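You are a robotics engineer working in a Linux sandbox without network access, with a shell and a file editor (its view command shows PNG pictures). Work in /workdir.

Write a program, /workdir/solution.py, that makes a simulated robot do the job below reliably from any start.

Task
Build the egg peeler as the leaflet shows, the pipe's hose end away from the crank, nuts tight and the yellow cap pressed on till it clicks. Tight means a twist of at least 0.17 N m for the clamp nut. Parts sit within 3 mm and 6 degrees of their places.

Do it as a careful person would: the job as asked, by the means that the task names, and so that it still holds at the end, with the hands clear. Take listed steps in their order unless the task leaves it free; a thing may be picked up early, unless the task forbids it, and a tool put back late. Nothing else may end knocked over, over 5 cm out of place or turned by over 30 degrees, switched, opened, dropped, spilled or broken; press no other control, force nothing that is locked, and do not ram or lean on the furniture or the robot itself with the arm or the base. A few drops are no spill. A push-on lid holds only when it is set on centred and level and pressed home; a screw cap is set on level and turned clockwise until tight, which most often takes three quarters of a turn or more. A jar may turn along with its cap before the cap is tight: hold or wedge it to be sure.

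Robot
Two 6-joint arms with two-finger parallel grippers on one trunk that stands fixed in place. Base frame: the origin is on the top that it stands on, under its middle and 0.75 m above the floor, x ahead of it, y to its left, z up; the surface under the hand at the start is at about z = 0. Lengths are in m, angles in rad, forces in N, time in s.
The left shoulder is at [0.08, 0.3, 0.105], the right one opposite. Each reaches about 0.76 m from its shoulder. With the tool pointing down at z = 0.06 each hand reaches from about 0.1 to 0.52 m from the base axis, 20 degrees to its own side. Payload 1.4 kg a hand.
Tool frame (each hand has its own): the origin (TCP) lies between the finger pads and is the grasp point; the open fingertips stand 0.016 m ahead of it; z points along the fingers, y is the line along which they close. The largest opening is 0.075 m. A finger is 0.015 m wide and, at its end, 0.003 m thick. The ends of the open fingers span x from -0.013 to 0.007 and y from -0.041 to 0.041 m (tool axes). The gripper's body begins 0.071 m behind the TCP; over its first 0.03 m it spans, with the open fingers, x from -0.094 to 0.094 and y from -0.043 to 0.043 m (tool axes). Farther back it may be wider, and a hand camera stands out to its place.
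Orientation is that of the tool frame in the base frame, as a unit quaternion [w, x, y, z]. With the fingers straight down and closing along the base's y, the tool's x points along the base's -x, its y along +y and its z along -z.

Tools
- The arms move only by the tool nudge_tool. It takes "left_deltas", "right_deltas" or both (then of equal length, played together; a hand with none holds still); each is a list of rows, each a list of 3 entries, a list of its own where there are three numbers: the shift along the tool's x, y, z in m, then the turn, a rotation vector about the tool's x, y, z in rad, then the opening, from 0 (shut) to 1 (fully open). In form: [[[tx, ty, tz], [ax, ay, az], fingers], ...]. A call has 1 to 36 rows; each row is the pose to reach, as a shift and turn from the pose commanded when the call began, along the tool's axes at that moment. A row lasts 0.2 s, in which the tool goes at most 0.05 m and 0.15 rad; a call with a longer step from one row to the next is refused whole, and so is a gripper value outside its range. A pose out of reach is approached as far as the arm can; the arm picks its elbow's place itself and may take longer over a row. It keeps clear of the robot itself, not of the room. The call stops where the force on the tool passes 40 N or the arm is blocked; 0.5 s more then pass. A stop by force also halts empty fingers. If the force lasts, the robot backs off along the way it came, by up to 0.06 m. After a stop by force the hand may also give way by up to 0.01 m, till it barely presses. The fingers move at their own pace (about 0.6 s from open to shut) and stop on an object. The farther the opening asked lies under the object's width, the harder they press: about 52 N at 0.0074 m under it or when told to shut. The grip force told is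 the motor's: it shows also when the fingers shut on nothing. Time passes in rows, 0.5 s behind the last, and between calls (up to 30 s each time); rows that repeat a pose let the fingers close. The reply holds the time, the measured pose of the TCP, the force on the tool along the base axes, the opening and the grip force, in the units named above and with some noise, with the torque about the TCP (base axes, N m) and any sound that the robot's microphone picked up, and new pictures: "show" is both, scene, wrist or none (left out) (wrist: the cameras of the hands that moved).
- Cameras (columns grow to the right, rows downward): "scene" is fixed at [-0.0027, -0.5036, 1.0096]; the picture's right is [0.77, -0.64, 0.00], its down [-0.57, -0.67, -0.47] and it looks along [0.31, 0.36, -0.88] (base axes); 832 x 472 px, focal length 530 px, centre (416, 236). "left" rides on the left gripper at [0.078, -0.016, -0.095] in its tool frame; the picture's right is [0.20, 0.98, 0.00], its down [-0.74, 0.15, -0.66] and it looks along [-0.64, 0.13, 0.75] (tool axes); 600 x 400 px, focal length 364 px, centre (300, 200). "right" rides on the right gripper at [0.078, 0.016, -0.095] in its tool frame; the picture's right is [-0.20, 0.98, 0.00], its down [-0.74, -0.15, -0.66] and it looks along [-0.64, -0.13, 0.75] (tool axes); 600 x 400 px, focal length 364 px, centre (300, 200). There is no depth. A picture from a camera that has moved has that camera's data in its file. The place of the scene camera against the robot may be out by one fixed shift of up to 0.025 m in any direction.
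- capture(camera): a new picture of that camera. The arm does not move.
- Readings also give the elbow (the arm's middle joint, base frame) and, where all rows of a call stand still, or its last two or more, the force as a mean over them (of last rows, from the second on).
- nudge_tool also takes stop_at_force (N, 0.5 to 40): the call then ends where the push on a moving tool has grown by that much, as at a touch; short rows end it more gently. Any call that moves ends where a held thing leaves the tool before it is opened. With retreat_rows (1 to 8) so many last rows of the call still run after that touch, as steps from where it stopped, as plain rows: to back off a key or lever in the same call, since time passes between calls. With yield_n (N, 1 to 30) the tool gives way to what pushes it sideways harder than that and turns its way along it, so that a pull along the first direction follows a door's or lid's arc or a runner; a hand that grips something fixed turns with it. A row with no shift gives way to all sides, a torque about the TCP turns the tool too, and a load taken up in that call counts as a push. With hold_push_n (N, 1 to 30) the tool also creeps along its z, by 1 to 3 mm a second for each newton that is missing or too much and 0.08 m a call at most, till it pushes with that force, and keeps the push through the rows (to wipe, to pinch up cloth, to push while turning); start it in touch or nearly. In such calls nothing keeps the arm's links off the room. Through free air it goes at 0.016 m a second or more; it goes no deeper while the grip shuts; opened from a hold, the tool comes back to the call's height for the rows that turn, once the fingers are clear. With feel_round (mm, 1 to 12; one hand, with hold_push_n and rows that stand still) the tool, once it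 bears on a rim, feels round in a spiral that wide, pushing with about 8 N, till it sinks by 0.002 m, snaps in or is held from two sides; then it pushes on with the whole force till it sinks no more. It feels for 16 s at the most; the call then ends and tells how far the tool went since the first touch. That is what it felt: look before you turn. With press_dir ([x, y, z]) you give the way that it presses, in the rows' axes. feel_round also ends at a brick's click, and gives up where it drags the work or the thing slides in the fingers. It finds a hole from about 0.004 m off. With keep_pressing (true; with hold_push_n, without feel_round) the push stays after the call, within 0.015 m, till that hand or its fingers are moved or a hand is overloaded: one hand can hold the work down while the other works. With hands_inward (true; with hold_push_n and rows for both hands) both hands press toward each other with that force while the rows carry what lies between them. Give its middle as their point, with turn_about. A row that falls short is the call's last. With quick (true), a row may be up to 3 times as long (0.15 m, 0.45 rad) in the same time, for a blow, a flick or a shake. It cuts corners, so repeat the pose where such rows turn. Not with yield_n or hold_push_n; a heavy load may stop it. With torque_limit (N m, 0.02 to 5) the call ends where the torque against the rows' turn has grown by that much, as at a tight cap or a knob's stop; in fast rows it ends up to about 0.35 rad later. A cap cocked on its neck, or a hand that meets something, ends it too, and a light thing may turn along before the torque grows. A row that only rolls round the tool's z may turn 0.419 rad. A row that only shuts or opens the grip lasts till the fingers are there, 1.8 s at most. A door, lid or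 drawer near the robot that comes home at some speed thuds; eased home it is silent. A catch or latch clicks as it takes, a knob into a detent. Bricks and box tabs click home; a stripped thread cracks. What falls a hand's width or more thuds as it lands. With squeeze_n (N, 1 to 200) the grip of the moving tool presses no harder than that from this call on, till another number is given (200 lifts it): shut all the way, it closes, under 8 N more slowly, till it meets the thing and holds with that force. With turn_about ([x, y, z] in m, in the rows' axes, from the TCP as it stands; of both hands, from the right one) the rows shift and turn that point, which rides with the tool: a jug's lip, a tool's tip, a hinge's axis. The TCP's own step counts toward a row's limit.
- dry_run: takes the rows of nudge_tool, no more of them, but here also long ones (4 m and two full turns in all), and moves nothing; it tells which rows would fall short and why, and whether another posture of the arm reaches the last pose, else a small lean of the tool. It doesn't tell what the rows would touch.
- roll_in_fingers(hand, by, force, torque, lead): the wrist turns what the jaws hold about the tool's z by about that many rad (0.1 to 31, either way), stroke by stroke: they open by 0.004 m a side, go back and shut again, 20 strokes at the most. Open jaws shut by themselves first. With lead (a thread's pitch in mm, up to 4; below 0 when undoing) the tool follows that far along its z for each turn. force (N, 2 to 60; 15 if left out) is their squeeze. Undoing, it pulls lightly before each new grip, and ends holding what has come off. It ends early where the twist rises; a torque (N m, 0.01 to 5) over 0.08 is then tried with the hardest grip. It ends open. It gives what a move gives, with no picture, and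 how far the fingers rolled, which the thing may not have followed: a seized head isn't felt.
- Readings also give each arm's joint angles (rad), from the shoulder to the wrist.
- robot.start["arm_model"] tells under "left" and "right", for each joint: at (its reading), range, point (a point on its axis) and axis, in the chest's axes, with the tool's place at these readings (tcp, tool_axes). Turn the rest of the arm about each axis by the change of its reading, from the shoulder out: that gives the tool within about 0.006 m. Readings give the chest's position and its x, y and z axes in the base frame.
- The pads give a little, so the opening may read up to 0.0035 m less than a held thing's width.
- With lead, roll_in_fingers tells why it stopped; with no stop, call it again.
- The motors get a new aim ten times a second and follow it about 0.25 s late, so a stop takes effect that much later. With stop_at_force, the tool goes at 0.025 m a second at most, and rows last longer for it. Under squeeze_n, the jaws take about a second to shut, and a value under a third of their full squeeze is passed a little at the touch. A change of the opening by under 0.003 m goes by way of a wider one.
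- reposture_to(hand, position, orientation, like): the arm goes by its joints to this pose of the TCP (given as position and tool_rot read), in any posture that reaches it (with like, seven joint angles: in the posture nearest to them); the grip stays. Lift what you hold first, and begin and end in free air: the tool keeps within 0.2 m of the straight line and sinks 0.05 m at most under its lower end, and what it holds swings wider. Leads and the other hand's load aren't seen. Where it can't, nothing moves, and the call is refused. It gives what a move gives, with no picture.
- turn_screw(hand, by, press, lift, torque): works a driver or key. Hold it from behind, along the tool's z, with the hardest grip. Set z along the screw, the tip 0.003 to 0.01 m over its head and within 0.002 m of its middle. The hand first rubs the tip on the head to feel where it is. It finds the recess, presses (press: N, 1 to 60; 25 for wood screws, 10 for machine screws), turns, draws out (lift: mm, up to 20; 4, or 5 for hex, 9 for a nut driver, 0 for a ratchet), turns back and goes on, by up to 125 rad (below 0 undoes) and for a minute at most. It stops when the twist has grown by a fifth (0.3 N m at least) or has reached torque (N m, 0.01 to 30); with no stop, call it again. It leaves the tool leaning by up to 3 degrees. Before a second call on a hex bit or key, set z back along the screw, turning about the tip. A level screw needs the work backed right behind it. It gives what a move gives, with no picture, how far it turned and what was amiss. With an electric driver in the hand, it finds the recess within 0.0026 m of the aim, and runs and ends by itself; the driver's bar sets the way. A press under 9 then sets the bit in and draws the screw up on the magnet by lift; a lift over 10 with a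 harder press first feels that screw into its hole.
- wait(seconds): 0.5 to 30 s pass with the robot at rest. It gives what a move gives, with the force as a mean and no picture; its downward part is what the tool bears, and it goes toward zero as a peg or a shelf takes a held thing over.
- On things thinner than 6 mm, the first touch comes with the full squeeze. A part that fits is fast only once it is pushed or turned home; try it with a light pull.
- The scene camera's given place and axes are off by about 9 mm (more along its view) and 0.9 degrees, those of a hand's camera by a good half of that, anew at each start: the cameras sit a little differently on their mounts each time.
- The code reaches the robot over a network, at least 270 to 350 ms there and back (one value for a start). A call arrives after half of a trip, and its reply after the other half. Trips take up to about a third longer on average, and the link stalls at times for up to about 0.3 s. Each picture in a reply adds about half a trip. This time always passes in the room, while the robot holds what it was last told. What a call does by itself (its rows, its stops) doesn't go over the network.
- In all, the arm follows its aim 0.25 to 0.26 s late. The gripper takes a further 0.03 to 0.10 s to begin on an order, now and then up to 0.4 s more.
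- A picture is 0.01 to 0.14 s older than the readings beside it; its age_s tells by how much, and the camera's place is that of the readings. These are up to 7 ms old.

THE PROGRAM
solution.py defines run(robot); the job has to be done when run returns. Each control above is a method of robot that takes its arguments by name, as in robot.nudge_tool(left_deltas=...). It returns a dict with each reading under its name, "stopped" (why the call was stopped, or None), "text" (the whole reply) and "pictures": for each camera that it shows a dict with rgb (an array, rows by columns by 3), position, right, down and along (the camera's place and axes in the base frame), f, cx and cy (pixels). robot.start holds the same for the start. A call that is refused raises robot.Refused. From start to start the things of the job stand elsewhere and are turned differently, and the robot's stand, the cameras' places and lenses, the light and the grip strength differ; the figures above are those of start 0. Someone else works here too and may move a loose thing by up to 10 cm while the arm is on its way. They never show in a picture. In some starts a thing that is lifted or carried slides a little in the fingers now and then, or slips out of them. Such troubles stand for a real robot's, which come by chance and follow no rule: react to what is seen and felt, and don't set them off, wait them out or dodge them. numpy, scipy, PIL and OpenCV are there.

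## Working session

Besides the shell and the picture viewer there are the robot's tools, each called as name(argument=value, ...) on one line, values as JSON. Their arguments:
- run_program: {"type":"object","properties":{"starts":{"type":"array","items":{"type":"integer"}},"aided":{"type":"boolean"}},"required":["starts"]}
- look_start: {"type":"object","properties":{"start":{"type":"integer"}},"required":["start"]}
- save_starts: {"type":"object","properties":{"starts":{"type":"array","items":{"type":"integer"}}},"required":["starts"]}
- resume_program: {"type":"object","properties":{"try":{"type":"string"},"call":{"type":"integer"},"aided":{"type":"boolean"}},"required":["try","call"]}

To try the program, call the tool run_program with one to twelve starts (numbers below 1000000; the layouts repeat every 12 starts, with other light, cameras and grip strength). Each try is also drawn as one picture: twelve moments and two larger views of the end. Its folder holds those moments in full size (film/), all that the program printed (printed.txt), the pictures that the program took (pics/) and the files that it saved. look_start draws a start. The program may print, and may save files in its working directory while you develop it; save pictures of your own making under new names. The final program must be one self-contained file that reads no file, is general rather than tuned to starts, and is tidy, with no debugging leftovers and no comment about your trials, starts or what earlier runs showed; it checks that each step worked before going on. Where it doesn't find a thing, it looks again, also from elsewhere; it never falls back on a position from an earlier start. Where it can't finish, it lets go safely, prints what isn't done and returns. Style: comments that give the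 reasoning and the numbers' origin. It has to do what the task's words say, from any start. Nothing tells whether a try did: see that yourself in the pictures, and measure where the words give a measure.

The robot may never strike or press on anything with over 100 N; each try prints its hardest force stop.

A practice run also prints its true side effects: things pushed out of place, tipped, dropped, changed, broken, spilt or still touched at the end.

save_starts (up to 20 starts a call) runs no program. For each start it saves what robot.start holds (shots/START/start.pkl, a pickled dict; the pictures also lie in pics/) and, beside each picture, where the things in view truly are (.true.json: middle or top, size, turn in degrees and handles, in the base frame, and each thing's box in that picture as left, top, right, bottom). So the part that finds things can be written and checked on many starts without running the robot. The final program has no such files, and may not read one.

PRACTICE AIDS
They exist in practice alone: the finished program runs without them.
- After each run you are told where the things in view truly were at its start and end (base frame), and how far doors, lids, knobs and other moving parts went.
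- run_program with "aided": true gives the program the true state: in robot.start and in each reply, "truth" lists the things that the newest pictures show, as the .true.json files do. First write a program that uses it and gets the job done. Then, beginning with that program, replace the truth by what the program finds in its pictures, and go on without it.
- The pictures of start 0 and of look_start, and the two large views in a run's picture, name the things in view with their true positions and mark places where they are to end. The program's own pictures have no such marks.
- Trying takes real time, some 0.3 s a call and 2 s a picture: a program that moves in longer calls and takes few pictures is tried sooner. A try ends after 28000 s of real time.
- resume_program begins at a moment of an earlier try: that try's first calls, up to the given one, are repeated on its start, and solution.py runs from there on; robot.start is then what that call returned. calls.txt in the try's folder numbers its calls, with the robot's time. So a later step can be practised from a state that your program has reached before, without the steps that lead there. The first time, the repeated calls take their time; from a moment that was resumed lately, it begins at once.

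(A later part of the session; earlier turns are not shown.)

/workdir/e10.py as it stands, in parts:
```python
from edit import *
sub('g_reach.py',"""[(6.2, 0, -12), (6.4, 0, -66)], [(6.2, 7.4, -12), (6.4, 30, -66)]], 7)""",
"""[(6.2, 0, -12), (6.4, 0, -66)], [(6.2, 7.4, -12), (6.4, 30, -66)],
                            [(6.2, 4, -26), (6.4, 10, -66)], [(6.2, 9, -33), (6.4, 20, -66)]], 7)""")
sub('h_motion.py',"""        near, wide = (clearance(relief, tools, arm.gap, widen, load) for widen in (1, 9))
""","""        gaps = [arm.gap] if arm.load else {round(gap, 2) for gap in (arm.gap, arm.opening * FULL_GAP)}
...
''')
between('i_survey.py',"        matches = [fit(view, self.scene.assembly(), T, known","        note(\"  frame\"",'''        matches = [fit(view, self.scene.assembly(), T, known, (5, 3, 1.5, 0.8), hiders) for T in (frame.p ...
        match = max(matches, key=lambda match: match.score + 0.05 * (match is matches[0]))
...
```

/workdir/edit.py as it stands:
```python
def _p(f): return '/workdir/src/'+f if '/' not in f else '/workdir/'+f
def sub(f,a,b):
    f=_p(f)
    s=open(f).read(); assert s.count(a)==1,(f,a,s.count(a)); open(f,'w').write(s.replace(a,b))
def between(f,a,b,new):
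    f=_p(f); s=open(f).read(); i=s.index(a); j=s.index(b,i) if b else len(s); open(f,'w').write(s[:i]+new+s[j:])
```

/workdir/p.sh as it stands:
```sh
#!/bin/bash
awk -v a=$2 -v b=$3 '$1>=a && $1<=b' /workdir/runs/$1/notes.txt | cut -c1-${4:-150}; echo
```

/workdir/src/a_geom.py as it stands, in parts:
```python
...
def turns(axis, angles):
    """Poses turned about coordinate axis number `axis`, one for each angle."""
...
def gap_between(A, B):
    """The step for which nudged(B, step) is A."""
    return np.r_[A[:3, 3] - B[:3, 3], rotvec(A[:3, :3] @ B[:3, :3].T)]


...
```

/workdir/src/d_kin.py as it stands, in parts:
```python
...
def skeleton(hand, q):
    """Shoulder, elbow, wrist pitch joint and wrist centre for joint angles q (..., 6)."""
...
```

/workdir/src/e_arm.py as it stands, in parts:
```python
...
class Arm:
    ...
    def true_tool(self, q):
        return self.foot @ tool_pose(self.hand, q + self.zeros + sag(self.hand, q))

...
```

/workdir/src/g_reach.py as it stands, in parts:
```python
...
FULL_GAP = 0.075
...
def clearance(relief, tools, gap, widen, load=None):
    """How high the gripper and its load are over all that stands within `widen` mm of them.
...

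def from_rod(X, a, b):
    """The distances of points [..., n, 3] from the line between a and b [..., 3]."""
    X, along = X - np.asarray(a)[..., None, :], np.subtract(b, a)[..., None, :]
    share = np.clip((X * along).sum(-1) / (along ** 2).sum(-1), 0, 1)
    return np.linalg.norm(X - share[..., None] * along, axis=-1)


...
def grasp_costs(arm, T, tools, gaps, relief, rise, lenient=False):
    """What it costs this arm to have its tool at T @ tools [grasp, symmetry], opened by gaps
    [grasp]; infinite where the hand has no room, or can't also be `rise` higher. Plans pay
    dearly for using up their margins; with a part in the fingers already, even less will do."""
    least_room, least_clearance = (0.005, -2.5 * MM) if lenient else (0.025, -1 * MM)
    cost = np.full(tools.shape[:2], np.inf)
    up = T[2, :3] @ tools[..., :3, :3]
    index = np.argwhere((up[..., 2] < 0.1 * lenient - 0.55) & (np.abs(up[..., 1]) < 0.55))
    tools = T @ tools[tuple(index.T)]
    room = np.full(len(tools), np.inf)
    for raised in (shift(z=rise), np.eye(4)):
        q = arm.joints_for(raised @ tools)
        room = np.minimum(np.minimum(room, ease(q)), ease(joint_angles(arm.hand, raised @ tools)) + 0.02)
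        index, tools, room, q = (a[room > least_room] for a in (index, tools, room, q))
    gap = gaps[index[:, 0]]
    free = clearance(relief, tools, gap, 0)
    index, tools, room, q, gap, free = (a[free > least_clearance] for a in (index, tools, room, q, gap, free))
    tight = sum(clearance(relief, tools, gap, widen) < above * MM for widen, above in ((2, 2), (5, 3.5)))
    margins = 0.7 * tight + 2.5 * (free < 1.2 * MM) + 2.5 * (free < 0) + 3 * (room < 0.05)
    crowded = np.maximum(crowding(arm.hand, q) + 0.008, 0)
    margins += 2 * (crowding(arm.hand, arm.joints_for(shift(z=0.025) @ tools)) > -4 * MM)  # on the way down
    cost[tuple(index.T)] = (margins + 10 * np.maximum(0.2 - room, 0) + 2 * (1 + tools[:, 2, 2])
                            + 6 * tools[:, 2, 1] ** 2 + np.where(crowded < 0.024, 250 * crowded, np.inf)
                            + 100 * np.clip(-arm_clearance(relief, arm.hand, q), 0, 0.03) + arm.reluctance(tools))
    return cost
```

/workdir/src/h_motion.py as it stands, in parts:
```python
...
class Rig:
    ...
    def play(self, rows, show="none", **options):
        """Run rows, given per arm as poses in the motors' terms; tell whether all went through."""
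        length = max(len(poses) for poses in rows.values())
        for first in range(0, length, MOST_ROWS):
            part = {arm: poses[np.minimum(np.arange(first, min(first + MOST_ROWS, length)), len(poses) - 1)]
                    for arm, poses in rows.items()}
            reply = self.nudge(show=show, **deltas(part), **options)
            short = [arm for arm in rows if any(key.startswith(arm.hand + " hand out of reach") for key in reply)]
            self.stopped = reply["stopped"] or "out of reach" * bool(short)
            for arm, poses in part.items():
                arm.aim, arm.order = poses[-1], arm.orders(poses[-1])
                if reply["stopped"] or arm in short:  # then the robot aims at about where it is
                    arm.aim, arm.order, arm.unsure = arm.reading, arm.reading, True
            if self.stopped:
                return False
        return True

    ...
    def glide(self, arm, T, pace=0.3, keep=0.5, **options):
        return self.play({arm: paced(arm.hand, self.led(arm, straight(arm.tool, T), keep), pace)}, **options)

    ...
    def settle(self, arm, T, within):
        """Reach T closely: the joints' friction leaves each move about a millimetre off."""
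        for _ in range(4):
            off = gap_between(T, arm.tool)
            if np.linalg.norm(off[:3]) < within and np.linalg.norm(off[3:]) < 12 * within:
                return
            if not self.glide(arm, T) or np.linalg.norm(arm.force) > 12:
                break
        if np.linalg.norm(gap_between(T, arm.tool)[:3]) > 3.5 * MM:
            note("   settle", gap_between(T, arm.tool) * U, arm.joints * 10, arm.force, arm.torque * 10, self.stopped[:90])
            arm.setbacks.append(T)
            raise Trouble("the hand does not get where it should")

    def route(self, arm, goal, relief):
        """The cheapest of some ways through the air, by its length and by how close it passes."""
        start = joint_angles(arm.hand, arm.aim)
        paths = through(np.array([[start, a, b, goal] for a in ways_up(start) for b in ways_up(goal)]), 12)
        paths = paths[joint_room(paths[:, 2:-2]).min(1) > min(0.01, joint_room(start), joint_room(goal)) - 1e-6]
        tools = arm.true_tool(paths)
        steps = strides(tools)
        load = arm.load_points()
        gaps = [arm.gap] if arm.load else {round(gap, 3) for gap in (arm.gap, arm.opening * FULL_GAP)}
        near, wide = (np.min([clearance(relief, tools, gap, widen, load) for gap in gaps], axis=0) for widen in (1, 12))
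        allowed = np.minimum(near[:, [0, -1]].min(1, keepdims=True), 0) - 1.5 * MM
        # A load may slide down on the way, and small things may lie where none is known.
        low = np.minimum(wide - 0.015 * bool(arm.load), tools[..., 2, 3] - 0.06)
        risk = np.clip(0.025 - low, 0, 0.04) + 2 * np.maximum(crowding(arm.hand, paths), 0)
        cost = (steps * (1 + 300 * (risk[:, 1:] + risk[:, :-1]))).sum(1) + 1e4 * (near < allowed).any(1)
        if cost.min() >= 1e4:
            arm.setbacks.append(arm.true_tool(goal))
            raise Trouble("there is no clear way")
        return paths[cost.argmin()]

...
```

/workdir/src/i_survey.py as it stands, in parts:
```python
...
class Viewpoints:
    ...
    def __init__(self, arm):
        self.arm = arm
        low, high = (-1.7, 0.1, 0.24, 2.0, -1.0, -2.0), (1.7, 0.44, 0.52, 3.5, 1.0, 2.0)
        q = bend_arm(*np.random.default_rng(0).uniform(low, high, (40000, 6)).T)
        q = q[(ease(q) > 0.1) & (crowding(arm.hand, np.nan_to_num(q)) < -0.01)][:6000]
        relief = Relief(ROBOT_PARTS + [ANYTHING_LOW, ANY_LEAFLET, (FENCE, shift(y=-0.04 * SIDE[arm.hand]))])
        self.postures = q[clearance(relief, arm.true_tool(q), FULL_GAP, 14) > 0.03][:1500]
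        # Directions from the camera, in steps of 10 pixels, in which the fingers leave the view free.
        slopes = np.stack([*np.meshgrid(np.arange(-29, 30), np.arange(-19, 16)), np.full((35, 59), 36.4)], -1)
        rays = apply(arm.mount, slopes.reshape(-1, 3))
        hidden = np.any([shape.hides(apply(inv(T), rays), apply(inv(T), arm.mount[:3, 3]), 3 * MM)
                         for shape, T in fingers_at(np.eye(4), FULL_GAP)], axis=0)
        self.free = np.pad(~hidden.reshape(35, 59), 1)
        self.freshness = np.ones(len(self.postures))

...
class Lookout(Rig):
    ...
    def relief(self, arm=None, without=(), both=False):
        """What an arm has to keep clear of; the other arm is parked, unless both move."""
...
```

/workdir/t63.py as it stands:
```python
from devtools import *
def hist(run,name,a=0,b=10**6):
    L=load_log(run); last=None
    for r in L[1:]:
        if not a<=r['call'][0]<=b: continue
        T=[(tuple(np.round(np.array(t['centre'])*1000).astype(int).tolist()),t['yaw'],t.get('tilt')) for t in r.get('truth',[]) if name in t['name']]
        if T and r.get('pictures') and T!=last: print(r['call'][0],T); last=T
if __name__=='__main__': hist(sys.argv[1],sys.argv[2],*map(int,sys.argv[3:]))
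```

View /workdir/v/a.png

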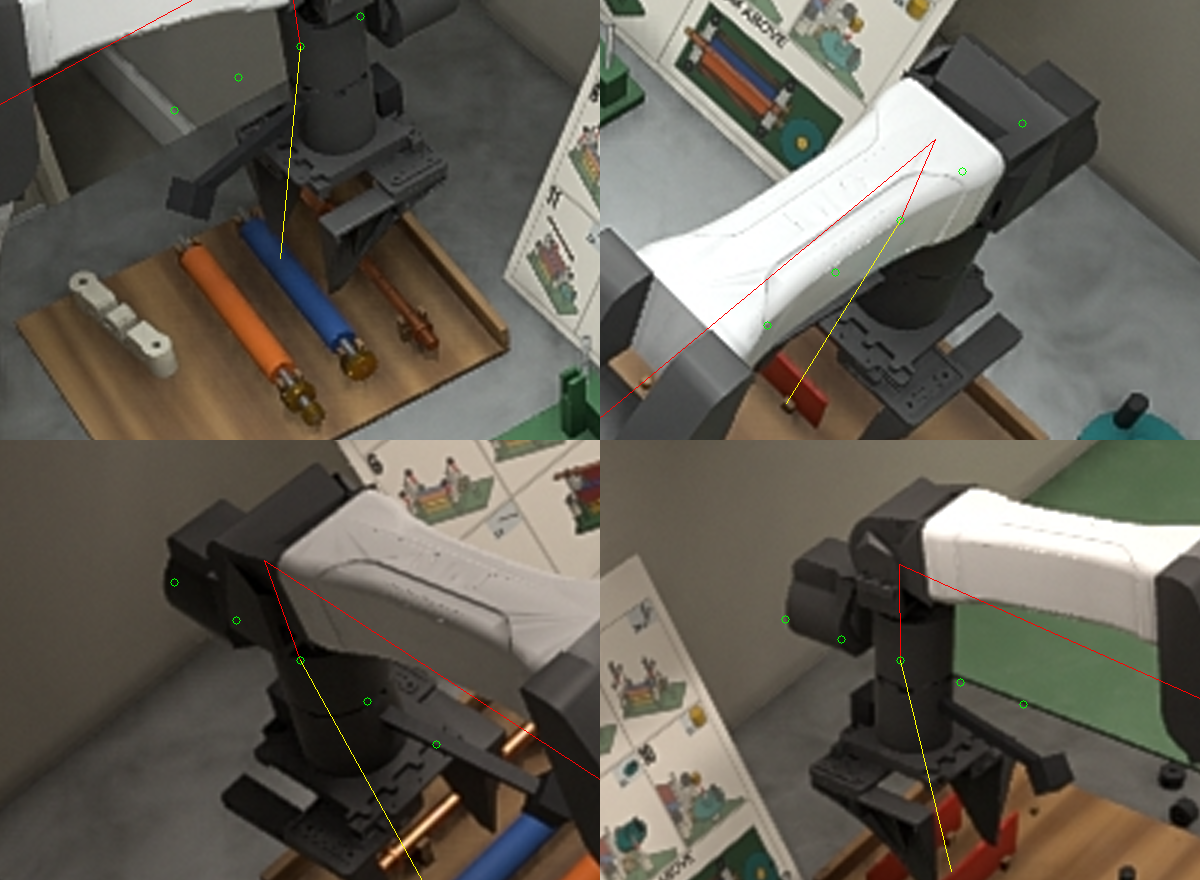

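```bash
cd /workdir; cat > e11.py <<'EOF'
from edit import *
sub('g_reach.py','''def from_rod(X, a, b):''','''def motor_clearance(relief, hand, q, widen=0):
    """And for the wrist's middle motor, which is 62 mm thick and stands out by 105 mm along its axis."""
    outward = -(turns(2, q[..., 0]) @ turns(1, q[..., 1:4].sum(-1)))[..., None, :3, 0]
    return relief.clearance(skeleton(hand, q)[..., 3:, :] + outward * [[0.06], [0.09]], 34 + widen) - 0.036


def from_rod(X, a, b):''')
sub('g_reach.py',"    free = clearance(relief, tools, gap, 0)\n","    free = np.minimum(clearance(relief, tools, gap, 0), motor_clearance(relief, arm.hand, q))\n")
sub('h_motion.py',"""        near, wide = (np.min([clearance(relief, tools, gap, widen, load) for gap in gaps], axis=0) for widen in (1, 12))
""","""        near, wide = (np.min([motor_clearance(relief, arm.hand, paths, widen)]
                             + [clearance(relief, tools, gap, widen, load) for gap in gaps], axis=0)
                      for widen in (1, 12))
""")
sub('i_survey.py',"""        self.postures = q[clearance(relief, arm.true_tool(q), FULL_GAP, 14) > 0.03][:1500]
""","""        free = np.minimum(clearance(relief, arm.true_tool(q), FULL_GAP, 14), motor_clearance(relief, arm.hand, q, 14))
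        self.postures = q[free > 0.03][:1500]
""")
sub('h_motion.py',"""            self.stopped = reply["stopped"] or "out of reach" * bool(short)
""","""            leans = [key for key in reply if "leant on" in key]
            self.stopped = reply["stopped"] or "out of reach" * bool(short) or "".join(leans)
""")
between('h_motion.py',"        for _ in range(4):\n            off = gap_between(T, arm.tool)","        if np.linalg.norm(gap_between(T, arm.tool)[:3]) > 3.5",'''        for round_ in range(5):
            off = gap_between(T, arm.tool)
            if np.linalg.norm(off[:3]) < within and np.linalg.norm(off[3:]) < 12 * within:
                return
            stuck = round_ > 1 and 2.5 * MM < np.linalg.norm(off[:3]) < 6 * MM  # a stretched arm needs more lead
            if not self.glide(arm, T, keep=0.9 if stuck else 0.5) or np.linalg.norm(arm.force) > 12:
                break
''')
EOF
python e11.py; sed -n '/^class Relief/,/^class Thing/p' src/f_scene.py | head -70; (python mock.py q 3 0 4 9 1 7 > m1.txt 2>&1 &); python mock.py q 8 2 11 5 6 10; sleep 15; cat m1.txt
```

```text
class Relief:
    """The height of the table and all that stands on it, in cells of 1 mm. What is clear of it
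    can be reached from straight above."""

    LOW, SIZE = np.array([-0.3, -0.9]), (1200, 1800)

    def __init__(self, bodies):
        self.height = np.zeros(self.SIZE, np.float32)
        for shape, T in bodies:
            for solid in shape.solids:
                self._add(solid, T)
        self._widened = {0: self.height}

    def _add(self, solid, T):
        corners = (apply(T, solid.corners)[:, :2] - self.LOW) / MM
        low = np.clip(np.ceil(corners.min(0)).astype(int), 0, self.SIZE)
        high = np.clip(np.floor(corners.max(0)).astype(int) + 1, 0, self.SIZE)
        x, y = (np.float32(self.LOW[k] + MM * np.arange(low[k], high[k])) for k in (0, 1))
        top = np.full((len(x), len(y)), 9, np.float32)
        bottom = -top
        for nx, ny, nz, d in np.float32(solid.planes @ inv(T)):
            level = -(nx * x[:, None] + (ny * y + d)) / (nz if abs(nz) > 1e-5 else np.float32(1e-5))
            if nz >= -1e-5:
                np.minimum(top, level, out=top)
            else:
                np.maximum(bottom, level, out=bottom)
        window = self.height[low[0]:high[0], low[1]:high[1]]
        np.maximum(window, np.where(top >= bottom, top, 0), out=window)

    def under(self, X, widen=0):
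        """The greatest height within `widen` mm of each point."""
        if widen not in self._widened:
            self._widened[widen] = cv2.dilate(self.height, np.ones((2 * widen + 1,) * 2, np.uint8))
        i, j = (np.clip((X[..., k] - self.LOW[k]) / MM + 0.5, 0, self.SIZE[k] - 1).astype(np.int32)
                for k in (0, 1))
        return self._widened[widen][i, j]

    def clearance(self, X, widen=0):
        return (X[..., 2] - self.under(X, widen)).min(-1)


PLATES = {TRAY: 8 * MM, FRAME: PLATE_TOP * MM}  # the heights at which other things lie on these


class Scene:
    """All that has been found, and the means to find the rest in pictures."""

    def __init__(self):
        self.things = []
        self.mirages = []  # things once believed in, that a closer look did not bear out

    def of(self, kind):
        return [thing for thing in self.things if thing.kind is kind]

    @property
    def frame(self):
        return self.of(FRAME)[0]

    def missing(self, kinds):
        return [kind for kind in kinds if len(self.of(kind)) < kind.count]

    @property
    def fitted(self):
        return [thing for thing in self.things if thing.seat is not None]

    def loose(self, kind):
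        return [thing for thing in self.of(kind) if thing.seat is None]

    def assembly(self):
        return Group([(FRAME.shape, np.eye(4))] + [(thing.shape, thing.seat) for thing in self.fitted])
== 8 lack ['spindle cap']
panL0 bloL1 bloL2 rolL0 rolL4 claL1 claR2 nutL2 tl135.0 nutL2 tl135.0 nutR3 tl135.0 nutR4 tl135.0 guaL1 guaR1 spaL0 wheR1 capL1 pipL2 | t 1307 calls 612 cpu 59
== 2 lack []
panL0 bloL0 bloL1 rolL0 rolL5 claL0 claR0 nutR2 tl135.0 nutR2 tl135.0 nutL2 tl135.0 nutL4 tl135.0 guaR1 spaR0 wheR1 capR1 pipL3 | t 1338 calls 614 cpu 56
== 11 lack ['spindle cap']
panL0 bloL0 bloL2 rolL0 rolL5 claL0 claL2 nutL2 tl105.0 nutL2 tr90.0 nutR3 tl135.0 nutR7> nutL2 tl120.0 guaR2 guaL4 spaL0 wheR1 capL1 pipL0 | t 1429 calls 646 cpu 62
== 5 lack ['spindle cap']
panL5 bloL0 bloL1 rolL0 rolL7 claR0 claR2 nutR2 tr135.0 nutR2 tr135.0 nutL2 tl135.0 nutL2 tl135.0 guaR0 spaR2 wheR0 capR1 pipL2 | t 1333 calls 615 cpu 54
== 6 lack ['clamp nut', 'spindle cap']
panR4 bloR1 bloL1 rolL1 rolL4 claR1 nutR2 tr135.0 nutR2 tr135.0 nutR2 tr135.0 nutR2 tl135.0 guaR0 spaR0 wheR1 capR1 pipL1 | t 1324 calls 618 cpu 55
== 10 lack []
panL0 bloR0 bloL0 rolL0 rolL7 claL0 claR0 nutR2 tr135.0 nutR2 tr135.0 nutR2 tl135.0 nutR3 tl135.0 guaR0 spaR1 wheR1 capR4 pipL5 | t 1340 calls 616 cpu 54
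== 3 lack ['spindle cap']
panL4> panR0 bloR0 bloR1 rolL4 rolL5 claR0 nutR2 tr135.0 nutR2 tr135.0 nutR3 tr82.5 nutR6 tr45.0 guaR1 guaR3 spaR4 wheR2 capL3 pipL6> pipR2 | t 1435 calls 662 cpu 69
== 0 lack ['spindle cap']
panL0 bloL0 bloL8 rolL0 rolL6 claR0 claR2 nutR2 tr135.0 nutR3 tl135.0 nutL3 tr82.5 nutL7 tl105.0 guaR1 guaR3 spaR0 wheR3 capL1 pipL0 | t 1352 calls 619 cpu 56
== 4 lack ['clamp nut', 'spindle cap']
panL3 bloL1 bloL4> bloR0 rolL0 rolL5 claR0 claL2 nutR2 tr135.0 nutL2 tr135.0 nutL2 tl82.5 nutR3 tr75.0 guaR0 guaR1 spaR1 wheR5> wheL1 capL1 pipL1 | t 1472 calls 669 cpu 60
== 9 lack ['clamp nut', 'spindle cap']
panL0 bloL1 bloL3 rolL0 rolL5 claR0 claL5 nutR2 tl135.0 nutL2 tl135.0 nutL2 tl135.0 nutR5 tl135.0 guaR0 spaL0 wheR1 capR1 pipL2 | t 1346 calls 622 cpu 53
== 1 lack []
panL4> panL0 bloL1 bloL2 rolL0 rolL7 claR0 claR5 nutL2 tl135.0 nutR2 tr135.0 nutR2 tr135.0 nutL3 tl135.0 guaR0 spaR0 wheR0 capR1 pipL0 | t 1381 calls 638 cpu 53
== 7 lack ['spindle cap']
panL0 bloL0 bloL1 rolL0 rolL5 claL0 nutL2 tl135.0 nutL2 tl112.5 nutL3 tl67.5 nutR3 tl135.0 guaR1 guaL3 spaL0 wheR4> wheL1 capL1 pipL0 | t 1370 calls 636 cpu 53
```

```bash
cd /workdir; cat solution.py; grep -c motor_clearance src/*.py
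```

```text
import sys; sys.path.insert(0,'/workdir')
from devtools import *
def run(robot): drive(robot,quick=0)
src/a_geom.py:0
src/b_models.py:0
src/c_vision.py:0
src/d_kin.py:0
src/e_arm.py:0
src/f_scene.py:0
src/g_reach.py:2
src/h_motion.py:1
src/i_survey.py:1
src/j_hands.py:0
src/k_fit.py:0
src/l_job.py:0
```

run_program(starts=[18,21,13,19], aided=true)

```text
start 18: the program ran to its end; ended at 2436 s after 931 calls; force stops 0; side effects: none; picture: runs/035_start18/film.png
truly, at the start (base frame, m): peeler frame middle [0.33, -0.121, 0.053], turned 38.0 degrees; shell pan middle [0.232, 0.314, 0.022], turned -120.0 degrees; bearing block middle [0.075, 0.094, 0.013], turned 90.0 degrees; bearing block middle [0.258, 0.138, 0.021], turned 167.0 degrees; drive roller middle [0.369, 0.208, 0.026], turned -90.0 degrees; idle roller middle [0.424, 0.219, 0.026], turned -90.0 degrees; spray pipe middle [0.481, 0.213, 0.028], turned -90.0 degrees; bearing clamp middle [0.305, -0.357, 0.04], turned 0.0 degrees; side guard middle [0.435, -0.37, 0.031], turned -90.0 degrees; bearing clamp middle [0.328, -0.529, 0.04], turned 141.0 degrees; side guard middle [0.49, -0.37, 0.031], turned -90.0 degrees; spacer middle [0.256, -0.497, 0.021], turned 134.0 degrees; crank wheel middle [0.45, -0.493, 0.028], turned 0.0 degrees; clamp nut middle [0.228, -0.552, 0.012], turned 84.0 degrees; clamp nut middle [0.18, -0.297, 0.007], turned -37.0 degrees; clamp nut middle [0.417, -0.574, 0.007], turned -3.0 degrees
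truly, at the end (base frame, m): peeler frame middle [0.329, -0.121, 0.053], turned 38.0 degrees; shell pan middle [0.299, -0.144, 0.03], turned -142.0 degrees; bearing block middle [0.23, -0.197, 0.063], turned 38.0 degrees; bearing block middle [0.365, -0.093, 0.063], turned -142.0 degrees; drive roller middle [0.315, -0.148, 0.063], turned 38.0 degrees; idle roller middle [0.292, -0.134, 0.063], turned 38.0 degrees; spray pipe middle [0.285, -0.156, 0.132], turned 38.0 degrees; bearing clamp middle [0.365, -0.094, 0.108], turned 38.0 degrees; side guard middle [0.32, -0.173, 0.081], turned 37.0 degrees; bearing clamp middle [0.231, -0.198, 0.108], turned 37.0 degrees; side guard middle [0.277, -0.117, 0.081], turned 38.0 degrees; crank wheel middle [0.427, -0.062, 0.094], turned 38.0 degrees; clamp nut middle [0.26, -0.235, 0.093], turned -139.0 degrees; clamp nut middle [0.336, -0.056, 0.093], turned -96.0 degrees; clamp nut middle [0.202, -0.161, 0.093], turned 169.0 degrees; spindle cap middle [0.427, -0.062, 0.104], turned 174.0 degrees
done 17 calls 913 t 2436.2 real 2042 |

start 21: the program ran to its end; ended at 2397 s after 905 calls; force stops 0; side effects: none; picture: runs/035_start21/film.png
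truly, at the start (base frame, m): peeler frame middle [0.275, 0.075, 0.053], turned -89.0 degrees; shell pan middle [0.163, 0.469, 0.021], turned 11.0 degrees; bearing block middle [0.212, 0.392, 0.021], turned -78.0 degrees; bearing block middle [0.58, 0.426, 0.013], turned 174.0 degrees; drive roller middle [0.319, 0.408, 0.026], turned -90.0 degrees; idle roller middle [0.374, 0.419, 0.026], turned -90.0 degrees; spray pipe middle [0.458, 0.363, 0.018], turned 88.0 degrees; bearing clamp middle [0.117, -0.195, 0.032], turned -118.0 degrees; side guard middle [0.385, -0.17, 0.031], turned -90.0 degrees; bearing clamp middle [0.254, -0.24, 0.04], turned -165.0 degrees; side guard middle [0.44, -0.17, 0.031], turned -90.0 degrees; spacer middle [0.173, -0.023, 0.013], turned -165.0 degrees; crank wheel middle [0.532, -0.201, 0.02], turned 147.0 degrees; clamp nut middle [0.212, -0.396, 0.007], turned -160.0 degrees; clamp nut middle [0.411, -0.352, 0.012], turned -117.0 degrees; clamp nut middle [0.129, 0.074, 0.007], turned -51.0 degrees
truly, at the end (base frame, m): peeler frame middle [0.272, 0.077, 0.053], turned -90.0 degrees; shell pan middle [0.272, 0.115, 0.03], turned -90.0 degrees; bearing block middle [0.271, 0.202, 0.063], turned -90.0 degrees; bearing block middle [0.271, 0.031, 0.063], turned 90.0 degrees; drive roller middle [0.258, 0.103, 0.063], turned -90.0 degrees; idle roller middle [0.284, 0.114, 0.063], turned -90.0 degrees; spray pipe middle [0.271, 0.132, 0.132], turned -90.0 degrees; bearing clamp middle [0.272, 0.202, 0.108], turned -89.0 degrees; side guard middle [0.307, 0.117, 0.081], turned -90.0 degrees; bearing clamp middle [0.271, 0.032, 0.108], turned 89.0 degrees; side guard middle [0.237, 0.116, 0.081], turned -90.0 degrees; crank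 wheel middle [0.258, -0.036, 0.094], turned -90.0 degrees; clamp nut middle [0.319, 0.032, 0.093], turned -110.0 degrees; clamp nut middle [0.225, 0.032, 0.093], turned -10.0 degrees; clamp nut middle [0.225, 0.202, 0.093], turned -125.0 degrees; clamp nut middle [0.319, 0.202, 0.093], turned 119.0 degrees
done 17 calls 884 t 2397.0 real 2086 | 264:the hand does not get where it should | 319:the fingers missed the clamp nut | 326:the clamp nut is not where it was

start 13: the program ran to its end; ended at 2444 s after 889 calls; force stops 0; side effects: none; picture: runs/035_start13/film.png
truly, at the start (base frame, m): peeler frame middle [0.33, -0.005, 0.053], turned -90.0 degrees; bearing block middle [0.171, 0.212, 0.018], turned -123.0 degrees; bearing block middle [0.449, 0.077, 0.013], turned 178.0 degrees; drive roller middle [0.353, 0.309, 0.026], turned -88.0 degrees; idle roller middle [0.408, 0.322, 0.026], turned -88.0 degrees; spray pipe middle [0.465, 0.318, 0.028], turned -88.0 degrees; bearing clamp middle [0.352, -0.307, 0.04], turned 117.0 degrees; side guard middle [0.435, -0.27, 0.031], turned -90.0 degrees; bearing clamp middle [0.09, -0.423, 0.032], turned 176.0 degrees; side guard middle [0.49, -0.27, 0.031], turned -90.0 degrees; crank wheel middle [0.413, -0.432, 0.028], turned 55.0 degrees; clamp nut middle [0.442, -0.083, 0.007], turned 15.0 degrees; clamp nut middle [0.09, 0.031, 0.007], turned 93.0 degrees; clamp nut middle [0.211, 0.006, 0.007], turned -21.0 degrees; spindle cap middle [0.148, -0.379, 0.008], turned 147.0 degrees; peeler fittings board middle [0.38, -0.32, 0.015], turned -90.0 degrees
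truly, at the end (base frame, m): peeler frame middle [0.33, -0.005, 0.053], turned -90.0 degrees; shell pan middle [0.329, 0.035, 0.03], turned -90.0 degrees; bearing block middle [0.33, 0.121, 0.063], turned -90.0 degrees; bearing block middle [0.329, -0.049, 0.063], turned -90.0 degrees; drive roller middle [0.317, 0.021, 0.063], turned -90.0 degrees; idle roller middle [0.343, 0.033, 0.063], turned -90.0 degrees; spray pipe middle [0.329, 0.051, 0.132], turned -90.0 degrees; bearing clamp middle [0.33, -0.049, 0.108], turned 90.0 degrees; side guard middle [0.294, 0.035, 0.081], turned -90.0 degrees; bearing clamp middle [0.33, 0.12, 0.108], turned 90.0 degrees; side guard middle [0.364, 0.036, 0.081], turned -90.0 degrees; crank wheel middle [0.317, -0.118, 0.094], turned -82.0 degrees; clamp nut middle [0.283, -0.05, 0.093], turned -13.0 degrees; clamp nut middle [0.282, 0.12, 0.093], turned 133.0 degrees; clamp nut middle [0.377, -0.05, 0.093], turned 149.0 degrees; clamp nut middle [0.376, 0.12, 0.093], turned -148.0 degrees
done 17 calls 869 t 2444.3 real 2030 | 278:the bearing clamp is not where it was

start 19: the program ran to its end; ended at 2598 s after 985 calls; force stops 0; side effects: none; picture: runs/035_start19/film.png
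truly, at the start (base frame, m): peeler frame middle [0.343, 0.162, 0.053], turned -175.0 degrees; shell pan middle [0.19, 0.46, 0.02], turned 48.0 degrees; bearing block middle [0.315, 0.471, 0.021], turned 1.0 degrees; bearing block middle [0.212, 0.303, 0.02], turned -56.0 degrees; drive roller middle [0.367, 0.407, 0.026], turned -89.0 degrees; idle roller middle [0.422, 0.418, 0.026], turned -89.0 degrees; spray pipe middle [0.479, 0.413, 0.028], turned -89.0 degrees; side guard middle [0.435, -0.17, 0.031], turned -90.0 degrees; bearing clamp middle [0.272, -0.004, 0.032], turned 89.0 degrees; side guard middle [0.49, -0.17, 0.031], turned -90.0 degrees; spacer middle [0.16, -0.055, 0.013], turned -5.0 degrees; crank wheel middle [0.416, -0.339, 0.028], turned -47.0 degrees; clamp nut middle [0.121, -0.175, 0.007], turned 17.0 degrees; clamp nut middle [0.104, -0.118, 0.007], turned -79.0 degrees; clamp nut middle [0.407, -0.22, 0.015], turned 3.0 degrees; clamp nut middle [0.133, 0.04, 0.007], turned -99.0 degrees
truly, at the end (base frame, m): peeler frame middle [0.343, 0.161, 0.053], turned -176.0 degrees; shell pan middle [0.384, 0.165, 0.03], turned 5.0 degrees; bearing block middle [0.467, 0.17, 0.063], turned -176.0 degrees; bearing block middle [0.299, 0.158, 0.063], turned -176.0 degrees; drive roller middle [0.37, 0.175, 0.063], turned -176.0 degrees; idle roller middle [0.381, 0.151, 0.063], turned -176.0 degrees; spray pipe middle [0.398, 0.165, 0.132], turned -176.0 degrees; bearing clamp middle [0.468, 0.17, 0.108], turned -177.0 degrees; side guard middle [0.379, 0.199, 0.081], turned 4.0 degrees; bearing clamp middle [0.299, 0.157, 0.108], turned 4.0 degrees; side guard middle [0.386, 0.129, 0.081], turned -176.0 degrees; crank wheel middle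 [0.229, 0.166, 0.094], turned -171.0 degrees; clamp nut middle [0.471, 0.124, 0.093], turned 61.0 degrees; clamp nut middle [0.464, 0.217, 0.093], turned -41.0 degrees; clamp nut middle [0.302, 0.111, 0.093], turned 151.0 degrees; clamp nut middle [0.295, 0.205, 0.093], turned -141.0 degrees
done 17 calls 966 t 2598.2 real 2231 | 41:no hand can take the shell pan | 865:the crank wheel is not down on its seat
```

```bash
cd /workdir; python summ.py 035 b | cut -c1-300; ./p.sh 035_start21 250 270 200; ./p.sh 035_start21 305 345 200; ./p.sh 035_start19 840 905 200;  ./p.sh 035_start19 35 60 200
```

```text
== 035_start13 survey 193s lack [] 
 243/670s clamp R0 d0.6 ok0.75(0.2 -0.6 -0.0) !!278:the bearing clamp is not where it was 
 299/839s clamp R8 <311:load 0.70 2mm 9d> d-1.0 ok0.83(0.0 0.0 1.5) 
 804/2279s cap R1 d-1.3 [823:snap]  
 end 860 2403
== 035_start18 survey 180s lack [] 
 848/2284s cap R1 d-1.4 [869:snap]  
 end 906 2408
== 035_start19 survey 181s lack [] !!41:no hand can take the shell pan 
 833/2295s wheel L0 d-2.6 ok0.69(-0.9 0.3 -2.1) ok0.64(-0.8 0.6 -1.4) !!865:the crank wheel is not down on its seat 
 904/2457s cap L1 d-0.7 [924:snap]  
 end 959 2571
== 035_start21 survey 188s lack [] 
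 256/667s clamp L8 !!264:the hand does not get where it should 
 276/723s clamp L8 <288:load 0.53 6mm 5d> d1.6 ok0.67(-0.2 0.3 1.5) 
 308/795s nut L1 !!319:the fingers missed the clamp nut !!326:the clamp nut is not where it was 
 811/2224s cap R1 d-0.6 [834:snap]  
 end 876 2363
252 654  study bearing clamp ['l', 'l'] 0.63 [-0.2 -0.3 -1.5 1.4 -0.3 -0.1] [438, 559]
256 667  see bearing clamp left 0.58 0.19 [0.1 1.1 0.6 0.0 -0.0 -0.0] [0.0 0.0 0.0]
256 667 PICK bearing clamp left 7.57 [119.3 -195.5 20.7] [2.0 3.5 27.2] [0.4 -2.9 -9.6] False
259 677  see bearing clamp left 0.68 0.83 [1.1 -1.0 -2.3 -0.0 -0.0 -0.1] [0.0 0.0 0.0]
264 684    settle [0.0 -0.0 -11.9 -0.2 0.1 -0.0] [-14.0 7.2 10.8 9.8 0.3 -8.7] [0.2 -1.0 0.2] [0.1 0.1 0.3] out of reach
264 684 TROUBLE the hand does not get where it should

306 785  study clamp nut ['l', 'l'] 0.71 [0.1 0.3 0.1 -0.2 -0.0 -0.0] [383, 355]
308 795  see clamp nut left 0.75 1.00 [0.1 -0.3 0.1 -0.0 0.0 0.0] [0.0 0.0 0.0]
308 795   face 0.94 0.09 0.53
308 795 PICK clamp nut left 0.88 [218.1 -107.2 16.4] [0.1 0.0 11.2] [1.5 0.9 -9.8] False
312 801  see clamp nut left 0.71 1.00 [1.3 0.8 -0.5 -0.0 0.0 0.0] [0.0 0.0 0.0]
312 801   face 0.92 0.09 0.58
316 807  gap 0.10 22.80 off [-0.4 1.3 -1.6 0.2 0.0 -0.2]
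319 812 TROUBLE the fingers missed the clamp nut
326 839  study clamp nut ['l', 'r'] 0.21 [30.2 -41.4 1.1 -36.9 -3.9 0.0] [406, 300]
326 839 TROUBLE the clamp nut is not where it was
338 891  study clamp nut ['l', 'r'] 0.73 [0.4 0.4 -1.1 -0.1 0.5 0.0] [410, 300]
342 905  see clamp nut left 0.82 1.00 [-0.2 -0.4 0.7 0.0 -0.0 -0.0] [0.0 0.0 0.0]
342 905   face 0.95 0.09 0.34
342 905 PICK clamp nut left 0.88 [251.7 -153.0 15.5] [-0.0 -0.0 11.2] [-1.2 -1.2 -9.8] False
345 910  see clamp nut left 0.82 1.00 [0.0 -0.2 0.5 0.0 -0.0 0.0] [0.0 0.0 0.0]
345 910   face 0.91 0.11 0.36

841 2308  gap 22.70 23.80 off [0.2 -0.7 0.0 -0.2 0.0 0.1]
845 2323   load 0.60 0.73 [-0.8 0.1 -0.3 -0.0 0.3 -0.0] [0.0 0.0 0.0]
847 2327   frame 0.53 0.27 [0.3 -0.1 0.0 0.0 -0.0 0.1]
849 2332   load 0.57 0.73 [0.0 -0.0 -0.0 -0.0 0.0 -0.0] [0.0 0.0 0.0]
849 2332   frame 0.52 0.16 [0.9 -0.1 0.5 0.1 -0.2 0.1]
850 2333   off [-0.2 0.4 -0.1 -0.0 0.2 -0.1]
851 2334   load 0.58 0.73 [-0.0 0.0 0.0 -0.0 0.0 -0.0] [0.0 0.0 0.0]
851 2334   frame 0.54 0.18 [0.3 -0.1 0.0 0.0 -0.0 0.0]
851 2334   off [-0.4 0.6 -0.1 0.0 0.2 0.1]
857 2346  down [-2.3 -0.2 -2.6 0.2 0.4 0.2] [1.3 0.2 2.7] 
858 2347   load 0.53 0.67 [0.1 0.0 -0.1 -0.0 -0.0 -0.0] [0.0 0.0 0.0]
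862 2353   frame 0.55 0.19 [0.2 0.6 0.0 0.0 -0.1 0.1]
862 2353  seated crank wheel 0.69 0.89 [-0.9 0.3 -2.1 -0.3 0.1 8.0]
865 2362   frame 0.52 0.59 [-1.4 -1.2 0.1 -0.0 0.1 -0.3]
865 2362  seated crank wheel 0.64 0.95 [-0.8 0.6 -1.4 -0.2 -0.4 7.5]
865 2362 TROUBLE the crank wheel is not down on its seat
869 2376  study crank wheel ['l', 'l'] 0.65 [0.7 0.1 -0.9 -0.3 0.5 1.3] [286, 246]
871 2383  see crank wheel left 0.70 0.97 [0.2 -0.1 0.4 -0.0 -0.0 -0.1] [0.0 0.0 0.0]
871 2383 PICK crank wheel left 1.13 [229.9 167.2 83.1] [-0.6 -0.2 15.2] [1.5 0.8 -9.8] False
874 2388  see crank wheel left 0.68 0.84 [0.0 -0.0 -0.1 -0.0 -0.0 -0.1] [0.0 0.0 0.0]
877 2393  gap 22.60 23.80 off [-0.1 0.3 -0.1 0.0 -0.0 0.0]
880 2399   load 0.60 0.73 [0.4 0.1 0.4 0.0 -0.0 -0.0] [0.0 0.0 0.0]
882 2403   frame 0.55 0.26 [0.7 0.2 -0.4 -0.0 -0.0 -0.0]
884 2408   load 0.59 0.73 [-0.0 0.0 0.1 0.0 -0.1 -0.0] [0.0 0.0 0.0]
884 2408   frame 0.52 0.16 [0.6 0.1 0.3 0.0 -0.1 0.1]
885 2410   off [0.2 0.6 -0.2 -0.2 0.2 0.0]
891 2421  down [-2.3 -0.1 -2.4 0.1 0.3 0.1] [0.1 -0.8 1.6] 
892 2422   load 0.57 0.69 [0.1 0.0 -0.1 0.0 0.0 -0.0] [0.0 0.0 0.0]
896 2428   frame 0.50 0.17 [-0.0 0.5 0.1 0.0 -0.0 0.2]
896 2428  seated crank wheel 0.70 0.90 [-1.0 0.7 -1.9 -0.6 0.1 4.6]
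896 2428 STAGE 8 done rss 584
901 2445  study spindle cap ['l', 'l'] 0.79 [0.1 1.0 -0.0 0.7 0.4 -0.0] [299, 343]
904 2457  see spindle cap left 0.94 1.00 [-0.9 -1.0 -0.1 0.0 -0.0 0.0] [0.0 0.0 0.0]
904 2457 PICK spindle cap left 0.83 [289.2 44.9 7.8] [1.4 1.4 12.0] [0.0 0.0 -10.0] False

36 181 SURVEYED [('frame', 343, 162, 0.0), ('leaflet', 549, 109, np.float64(0.79)), ('tray', 379, 409, np.float64(0.74)), ('tray', 379, -220, np.float64(0.62)), ('pipe', 480, 397, np.float64(0.61)), (
41 202  study shell pan ['l', 'l'] 0.68 [1.8 -3.0 3.3 1.2 0.2 -0.3] [363, 296]
41 202 TROUBLE no hand can take the shell pan
53 254  study shell pan ['l', 'l'] 0.65 [0.2 -0.1 0.5 2.3 0.5 -1.1] [324, 338]
55 259  see shell pan left 0.61 0.62 [0.5 -0.2 -2.5 -0.0 -0.0 0.2] [1.2 1.3 0.1]
55 259 PICK shell pan left 0.11 [191.7 460.2 16.7] [-2.7 0.0 8.6] [1.9 1.5 -9.7] False
58 264  see shell pan left 0.50 0.73 [0.2 -0.3 0.9 -0.0 0.0 0.1] [1.3 1.4 0.1]
```

```bash
cd /workdir; for r in 035_start13 035_start19 034_start27 035_start18 035_start21 034_start14 034_start12 034_start32; do echo == $r; n=$(grep "PICK crank" runs/$r/notes.txt | head -1 | cut -d' ' -f1); grep -n "PICK crank\|seated crank\|PICK spindle\|snap$\|PICK spray" runs/$r/notes.txt | cut -d: -f2- | cut -c1-120; python t63.py $r "crank wheel" $n 2000 | awk 'NR>1' | tail -7| cut -c1-80; done
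```

```text
== 035_start13
770 2206 PICK crank wheel right 0.37 [412.2 -430.6 17.8] [-0.6 -0.2 15.2] [-0.6 -1.6 -9.8] False
797 2258  seated crank wheel 0.62 0.89 [0.3 -0.4 -1.6 0.1 0.1 0.6]
804 2279 PICK spindle cap right 1.11 [146.4 -377.6 9.3] [1.6 0.9 12.0] [-3.0 -1.7 -9.4] False
835 2354 PICK spray pipe left 0.31 [466.7 302.0 27.1] [-15.2 0.0 3.1] [0.2 -3.5 -9.4] False
781 [((317, -119, 169), -83.0, 1)]
783 [((281, -85, 185), -82.0, 1)]
785 [((315, -117, 132), -82.0, 1)]
793 [((317, -118, 94), -82.0, 0)]
== 035_start19
806 2221 PICK crank wheel right 4.31 [414.8 -339.8 16.1] [1.4 -1.4 17.0] [-0.0 0.0 -10.0] [200.0 -40.0 10.0]
833 2295 PICK crank wheel left 0.46 [196.2 -39.3 8.7] [-0.6 -0.2 15.2] [-1.7 -0.4 -9.8] False
862 2353  seated crank wheel 0.69 0.89 [-0.9 0.3 -2.1 -0.3 0.1 8.0]
865 2362  seated crank wheel 0.64 0.95 [-0.8 0.6 -1.4 -0.2 -0.4 7.5]
871 2383 PICK crank wheel left 1.13 [229.9 167.2 83.1] [-0.6 -0.2 15.2] [1.5 0.8 -9.8] False
896 2428  seated crank wheel 0.70 0.90 [-1.0 0.7 -1.9 -0.6 0.1 4.6]
904 2457 PICK spindle cap left 0.83 [289.2 44.9 7.8] [1.4 1.4 12.0] [0.0 0.0 -10.0] False
934 2521 PICK spray pipe left 0.30 [479.7 398.5 25.7] [-9.3 0.0 3.6] [0.3 1.6 -9.9] False
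858 [((229, 165, 94), -169.0, 1)]
862 [((229, 166, 94), -167.0, 0)]
880 [((229, 167, 169), -171.0, 1)]
882 [((277, 166, 184), -171.0, 1)]
884 [((229, 166, 132), -171.0, 1)]
892 [((229, 165, 94), -171.0, 1)]
896 [((229, 166, 94), -171.0, 0)]
== 034_start27
960 2519 PICK crank wheel right 1.57 [321.1 -398.3 16.4] [-6.3 3.6 17.5] [-2.0 -4.6 -8.7] False
992 2582  seated crank wheel 0.65 0.73 [-0.1 -0.2 -2.1 0.0 -0.2 -4.0]
999 2603 PICK spindle cap right 3.71 [232.5 -351.9 15.6] [-2.8 -4.8 10.7] [3.2 5.5 -7.7] False
1032 2693 PICK spray pipe left 5.80 [481.0 197.4 24.8] [-10.0 0.0 11.0] [-0.0 -0.0 -10.0] [200.0 -40.0 9.2]
1061 2775 PICK spray pipe right 1.50 [199.6 -39.6 7.9] [-14.0 0.0 11.0] [0.0 0.0 -10.0] False
972 [((457, 13, 165), 93.0, 1)]
975 [((357, -86, 177), 93.0, 2)]
977 [((457, 14, 132), 90.0, 2)]
981 [((457, 14, 131), 90.0, 1)]
988 [((457, 13, 94), 89.0, 1)]
992 [((457, 13, 94), 89.0, 0)]
1028 [((457, 13, 94), 87.0, 0)]
== 035_start18
803 2201 PICK crank wheel right 1.20 [455.0 -483.1 17.3] [-4.9 2.8 18.7] [3.0 -1.7 -9.4] False
841 2265  seated crank wheel 0.72 0.74 [0.3 -0.2 -2.0 -0.3 -0.0 -0.5]
848 2284 PICK spindle cap right 1.48 [131.9 -440.5 6.9] [3.3 1.9 11.5] [-4.3 -2.5 -8.7] False
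880 2359 PICK spray pipe left 0.77 [481.9 204.7 26.0] [-13.3 0.0 4.3] [0.2 1.7 -9.9] False
815 [((426, -66, 168), 38.0, 1)]
817 [((362, -2, 178), 39.0, 2)]
819 [((425, -61, 134), 38.0, 1)]
825 [((426, -63, 129), 38.0, 1)]
837 [((427, -62, 94), 38.0, 1)]
841 [((427, -62, 94), 38.0, 0)]
== 035_start21
781 2158 PICK crank wheel right 1.20 [534.6 -202.4 8.8] [5.4 -1.5 18.7] [2.3 -2.5 -9.4] False
803 2199  seated crank wheel 0.73 0.83 [-0.0 -0.6 -1.7 0.1 -0.1 0.2]
811 2224 PICK spindle cap right 0.88 [421.8 -53.0 10.4] [-0.0 0.1 12.2] [-0.5 1.7 -9.8] False
846 2304 PICK spray pipe left 6.41 [449.3 378.1 13.3] [-12.1 -2.9 10.8] [-1.0 -1.8 -9.8] False
790 [((260, -38, 168), -90.0, 0)]
792 [((259, -36, 131), -90.0, 0)]
799 [((258, -36, 94), -90.0, 0)]
== 034_start14
732 1992 PICK crank wheel right 1.67 [500.8 -378.9 13.0] [4.9 2.8 18.7] [-1.0 -2.2 -9.7] False
755 2040  seated crank wheel 0.63 0.90 [-0.5 -0.2 -1.9 -0.0 -0.3 1.0]
762 2063 PICK spindle cap right 1.10 [164.8 -103.4 10.7] [0.9 -1.6 12.0] [-1.7 3.0 -9.4] False
795 2146 PICK spray pipe left 2.65 [568.7 462.3 4.8] [-11.9 2.9 10.8] [1.9 2.4 -9.5] False
742 [((299, -4, 169), -99.0, 0)]
744 [((298, -4, 131), -99.0, 0)]
751 [((298, -2, 94), -99.0, 0)]
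== 034_start12
909 2354 PICK crank wheel right 2.35 [584.6 -441.8 8.7] [-5.1 5.1 17.5] [4.9 1.1 -8.7] False
937 2407  seated crank wheel 0.66 0.90 [0.1 -0.7 -1.6 0.1 0.3 0.5]
944 2428 PICK spindle cap right 1.09 [401.9 -183.3 19.0] [-1.5 5.4 10.7] [0.9 -3.3 -9.4] False
975 2498 PICK spray pipe left 0.31 [462.2 311.6 28.4] [-8.8 0.0 3.1] [0.7 3.2 -9.4] False
920 [((269, 82, 168), 176.0, 3)]
922 [((269, -58, 180), 176.0, 3)]
924 [((271, 84, 133), 176.0, 0)]
926 [((271, 86, 131), 176.0, 0)]
933 [((271, 86, 94), 176.0, 0)]
== 034_start32
772 2098 PICK crank wheel right 1.29 [462.5 -320.8 14.2] [4.9 -2.8 18.7] [0.4 4.4 -9.0] False
801 2149  seated crank wheel 0.67 0.93 [0.1 -0.2 -1.7 0.0 0.1 -0.5]
813 2194 PICK spindle cap left 0.92 [273.6 -164.7 17.3] [0.1 0.0 12.2] [1.7 0.0 -9.8] False
845 2259 PICK spray pipe left 12.52 [474.5 563.7 11.7] [-11.8 3.4 12.8] [-0.1 1.5 -9.9] False
783 [((308, 50, 168), -89.0, 1)]
786 [((310, 52, 128), -89.0, 1)]
797 [((311, 51, 94), -89.0, 1)]
801 [((310, 51, 94), -89.0, 0)]
```

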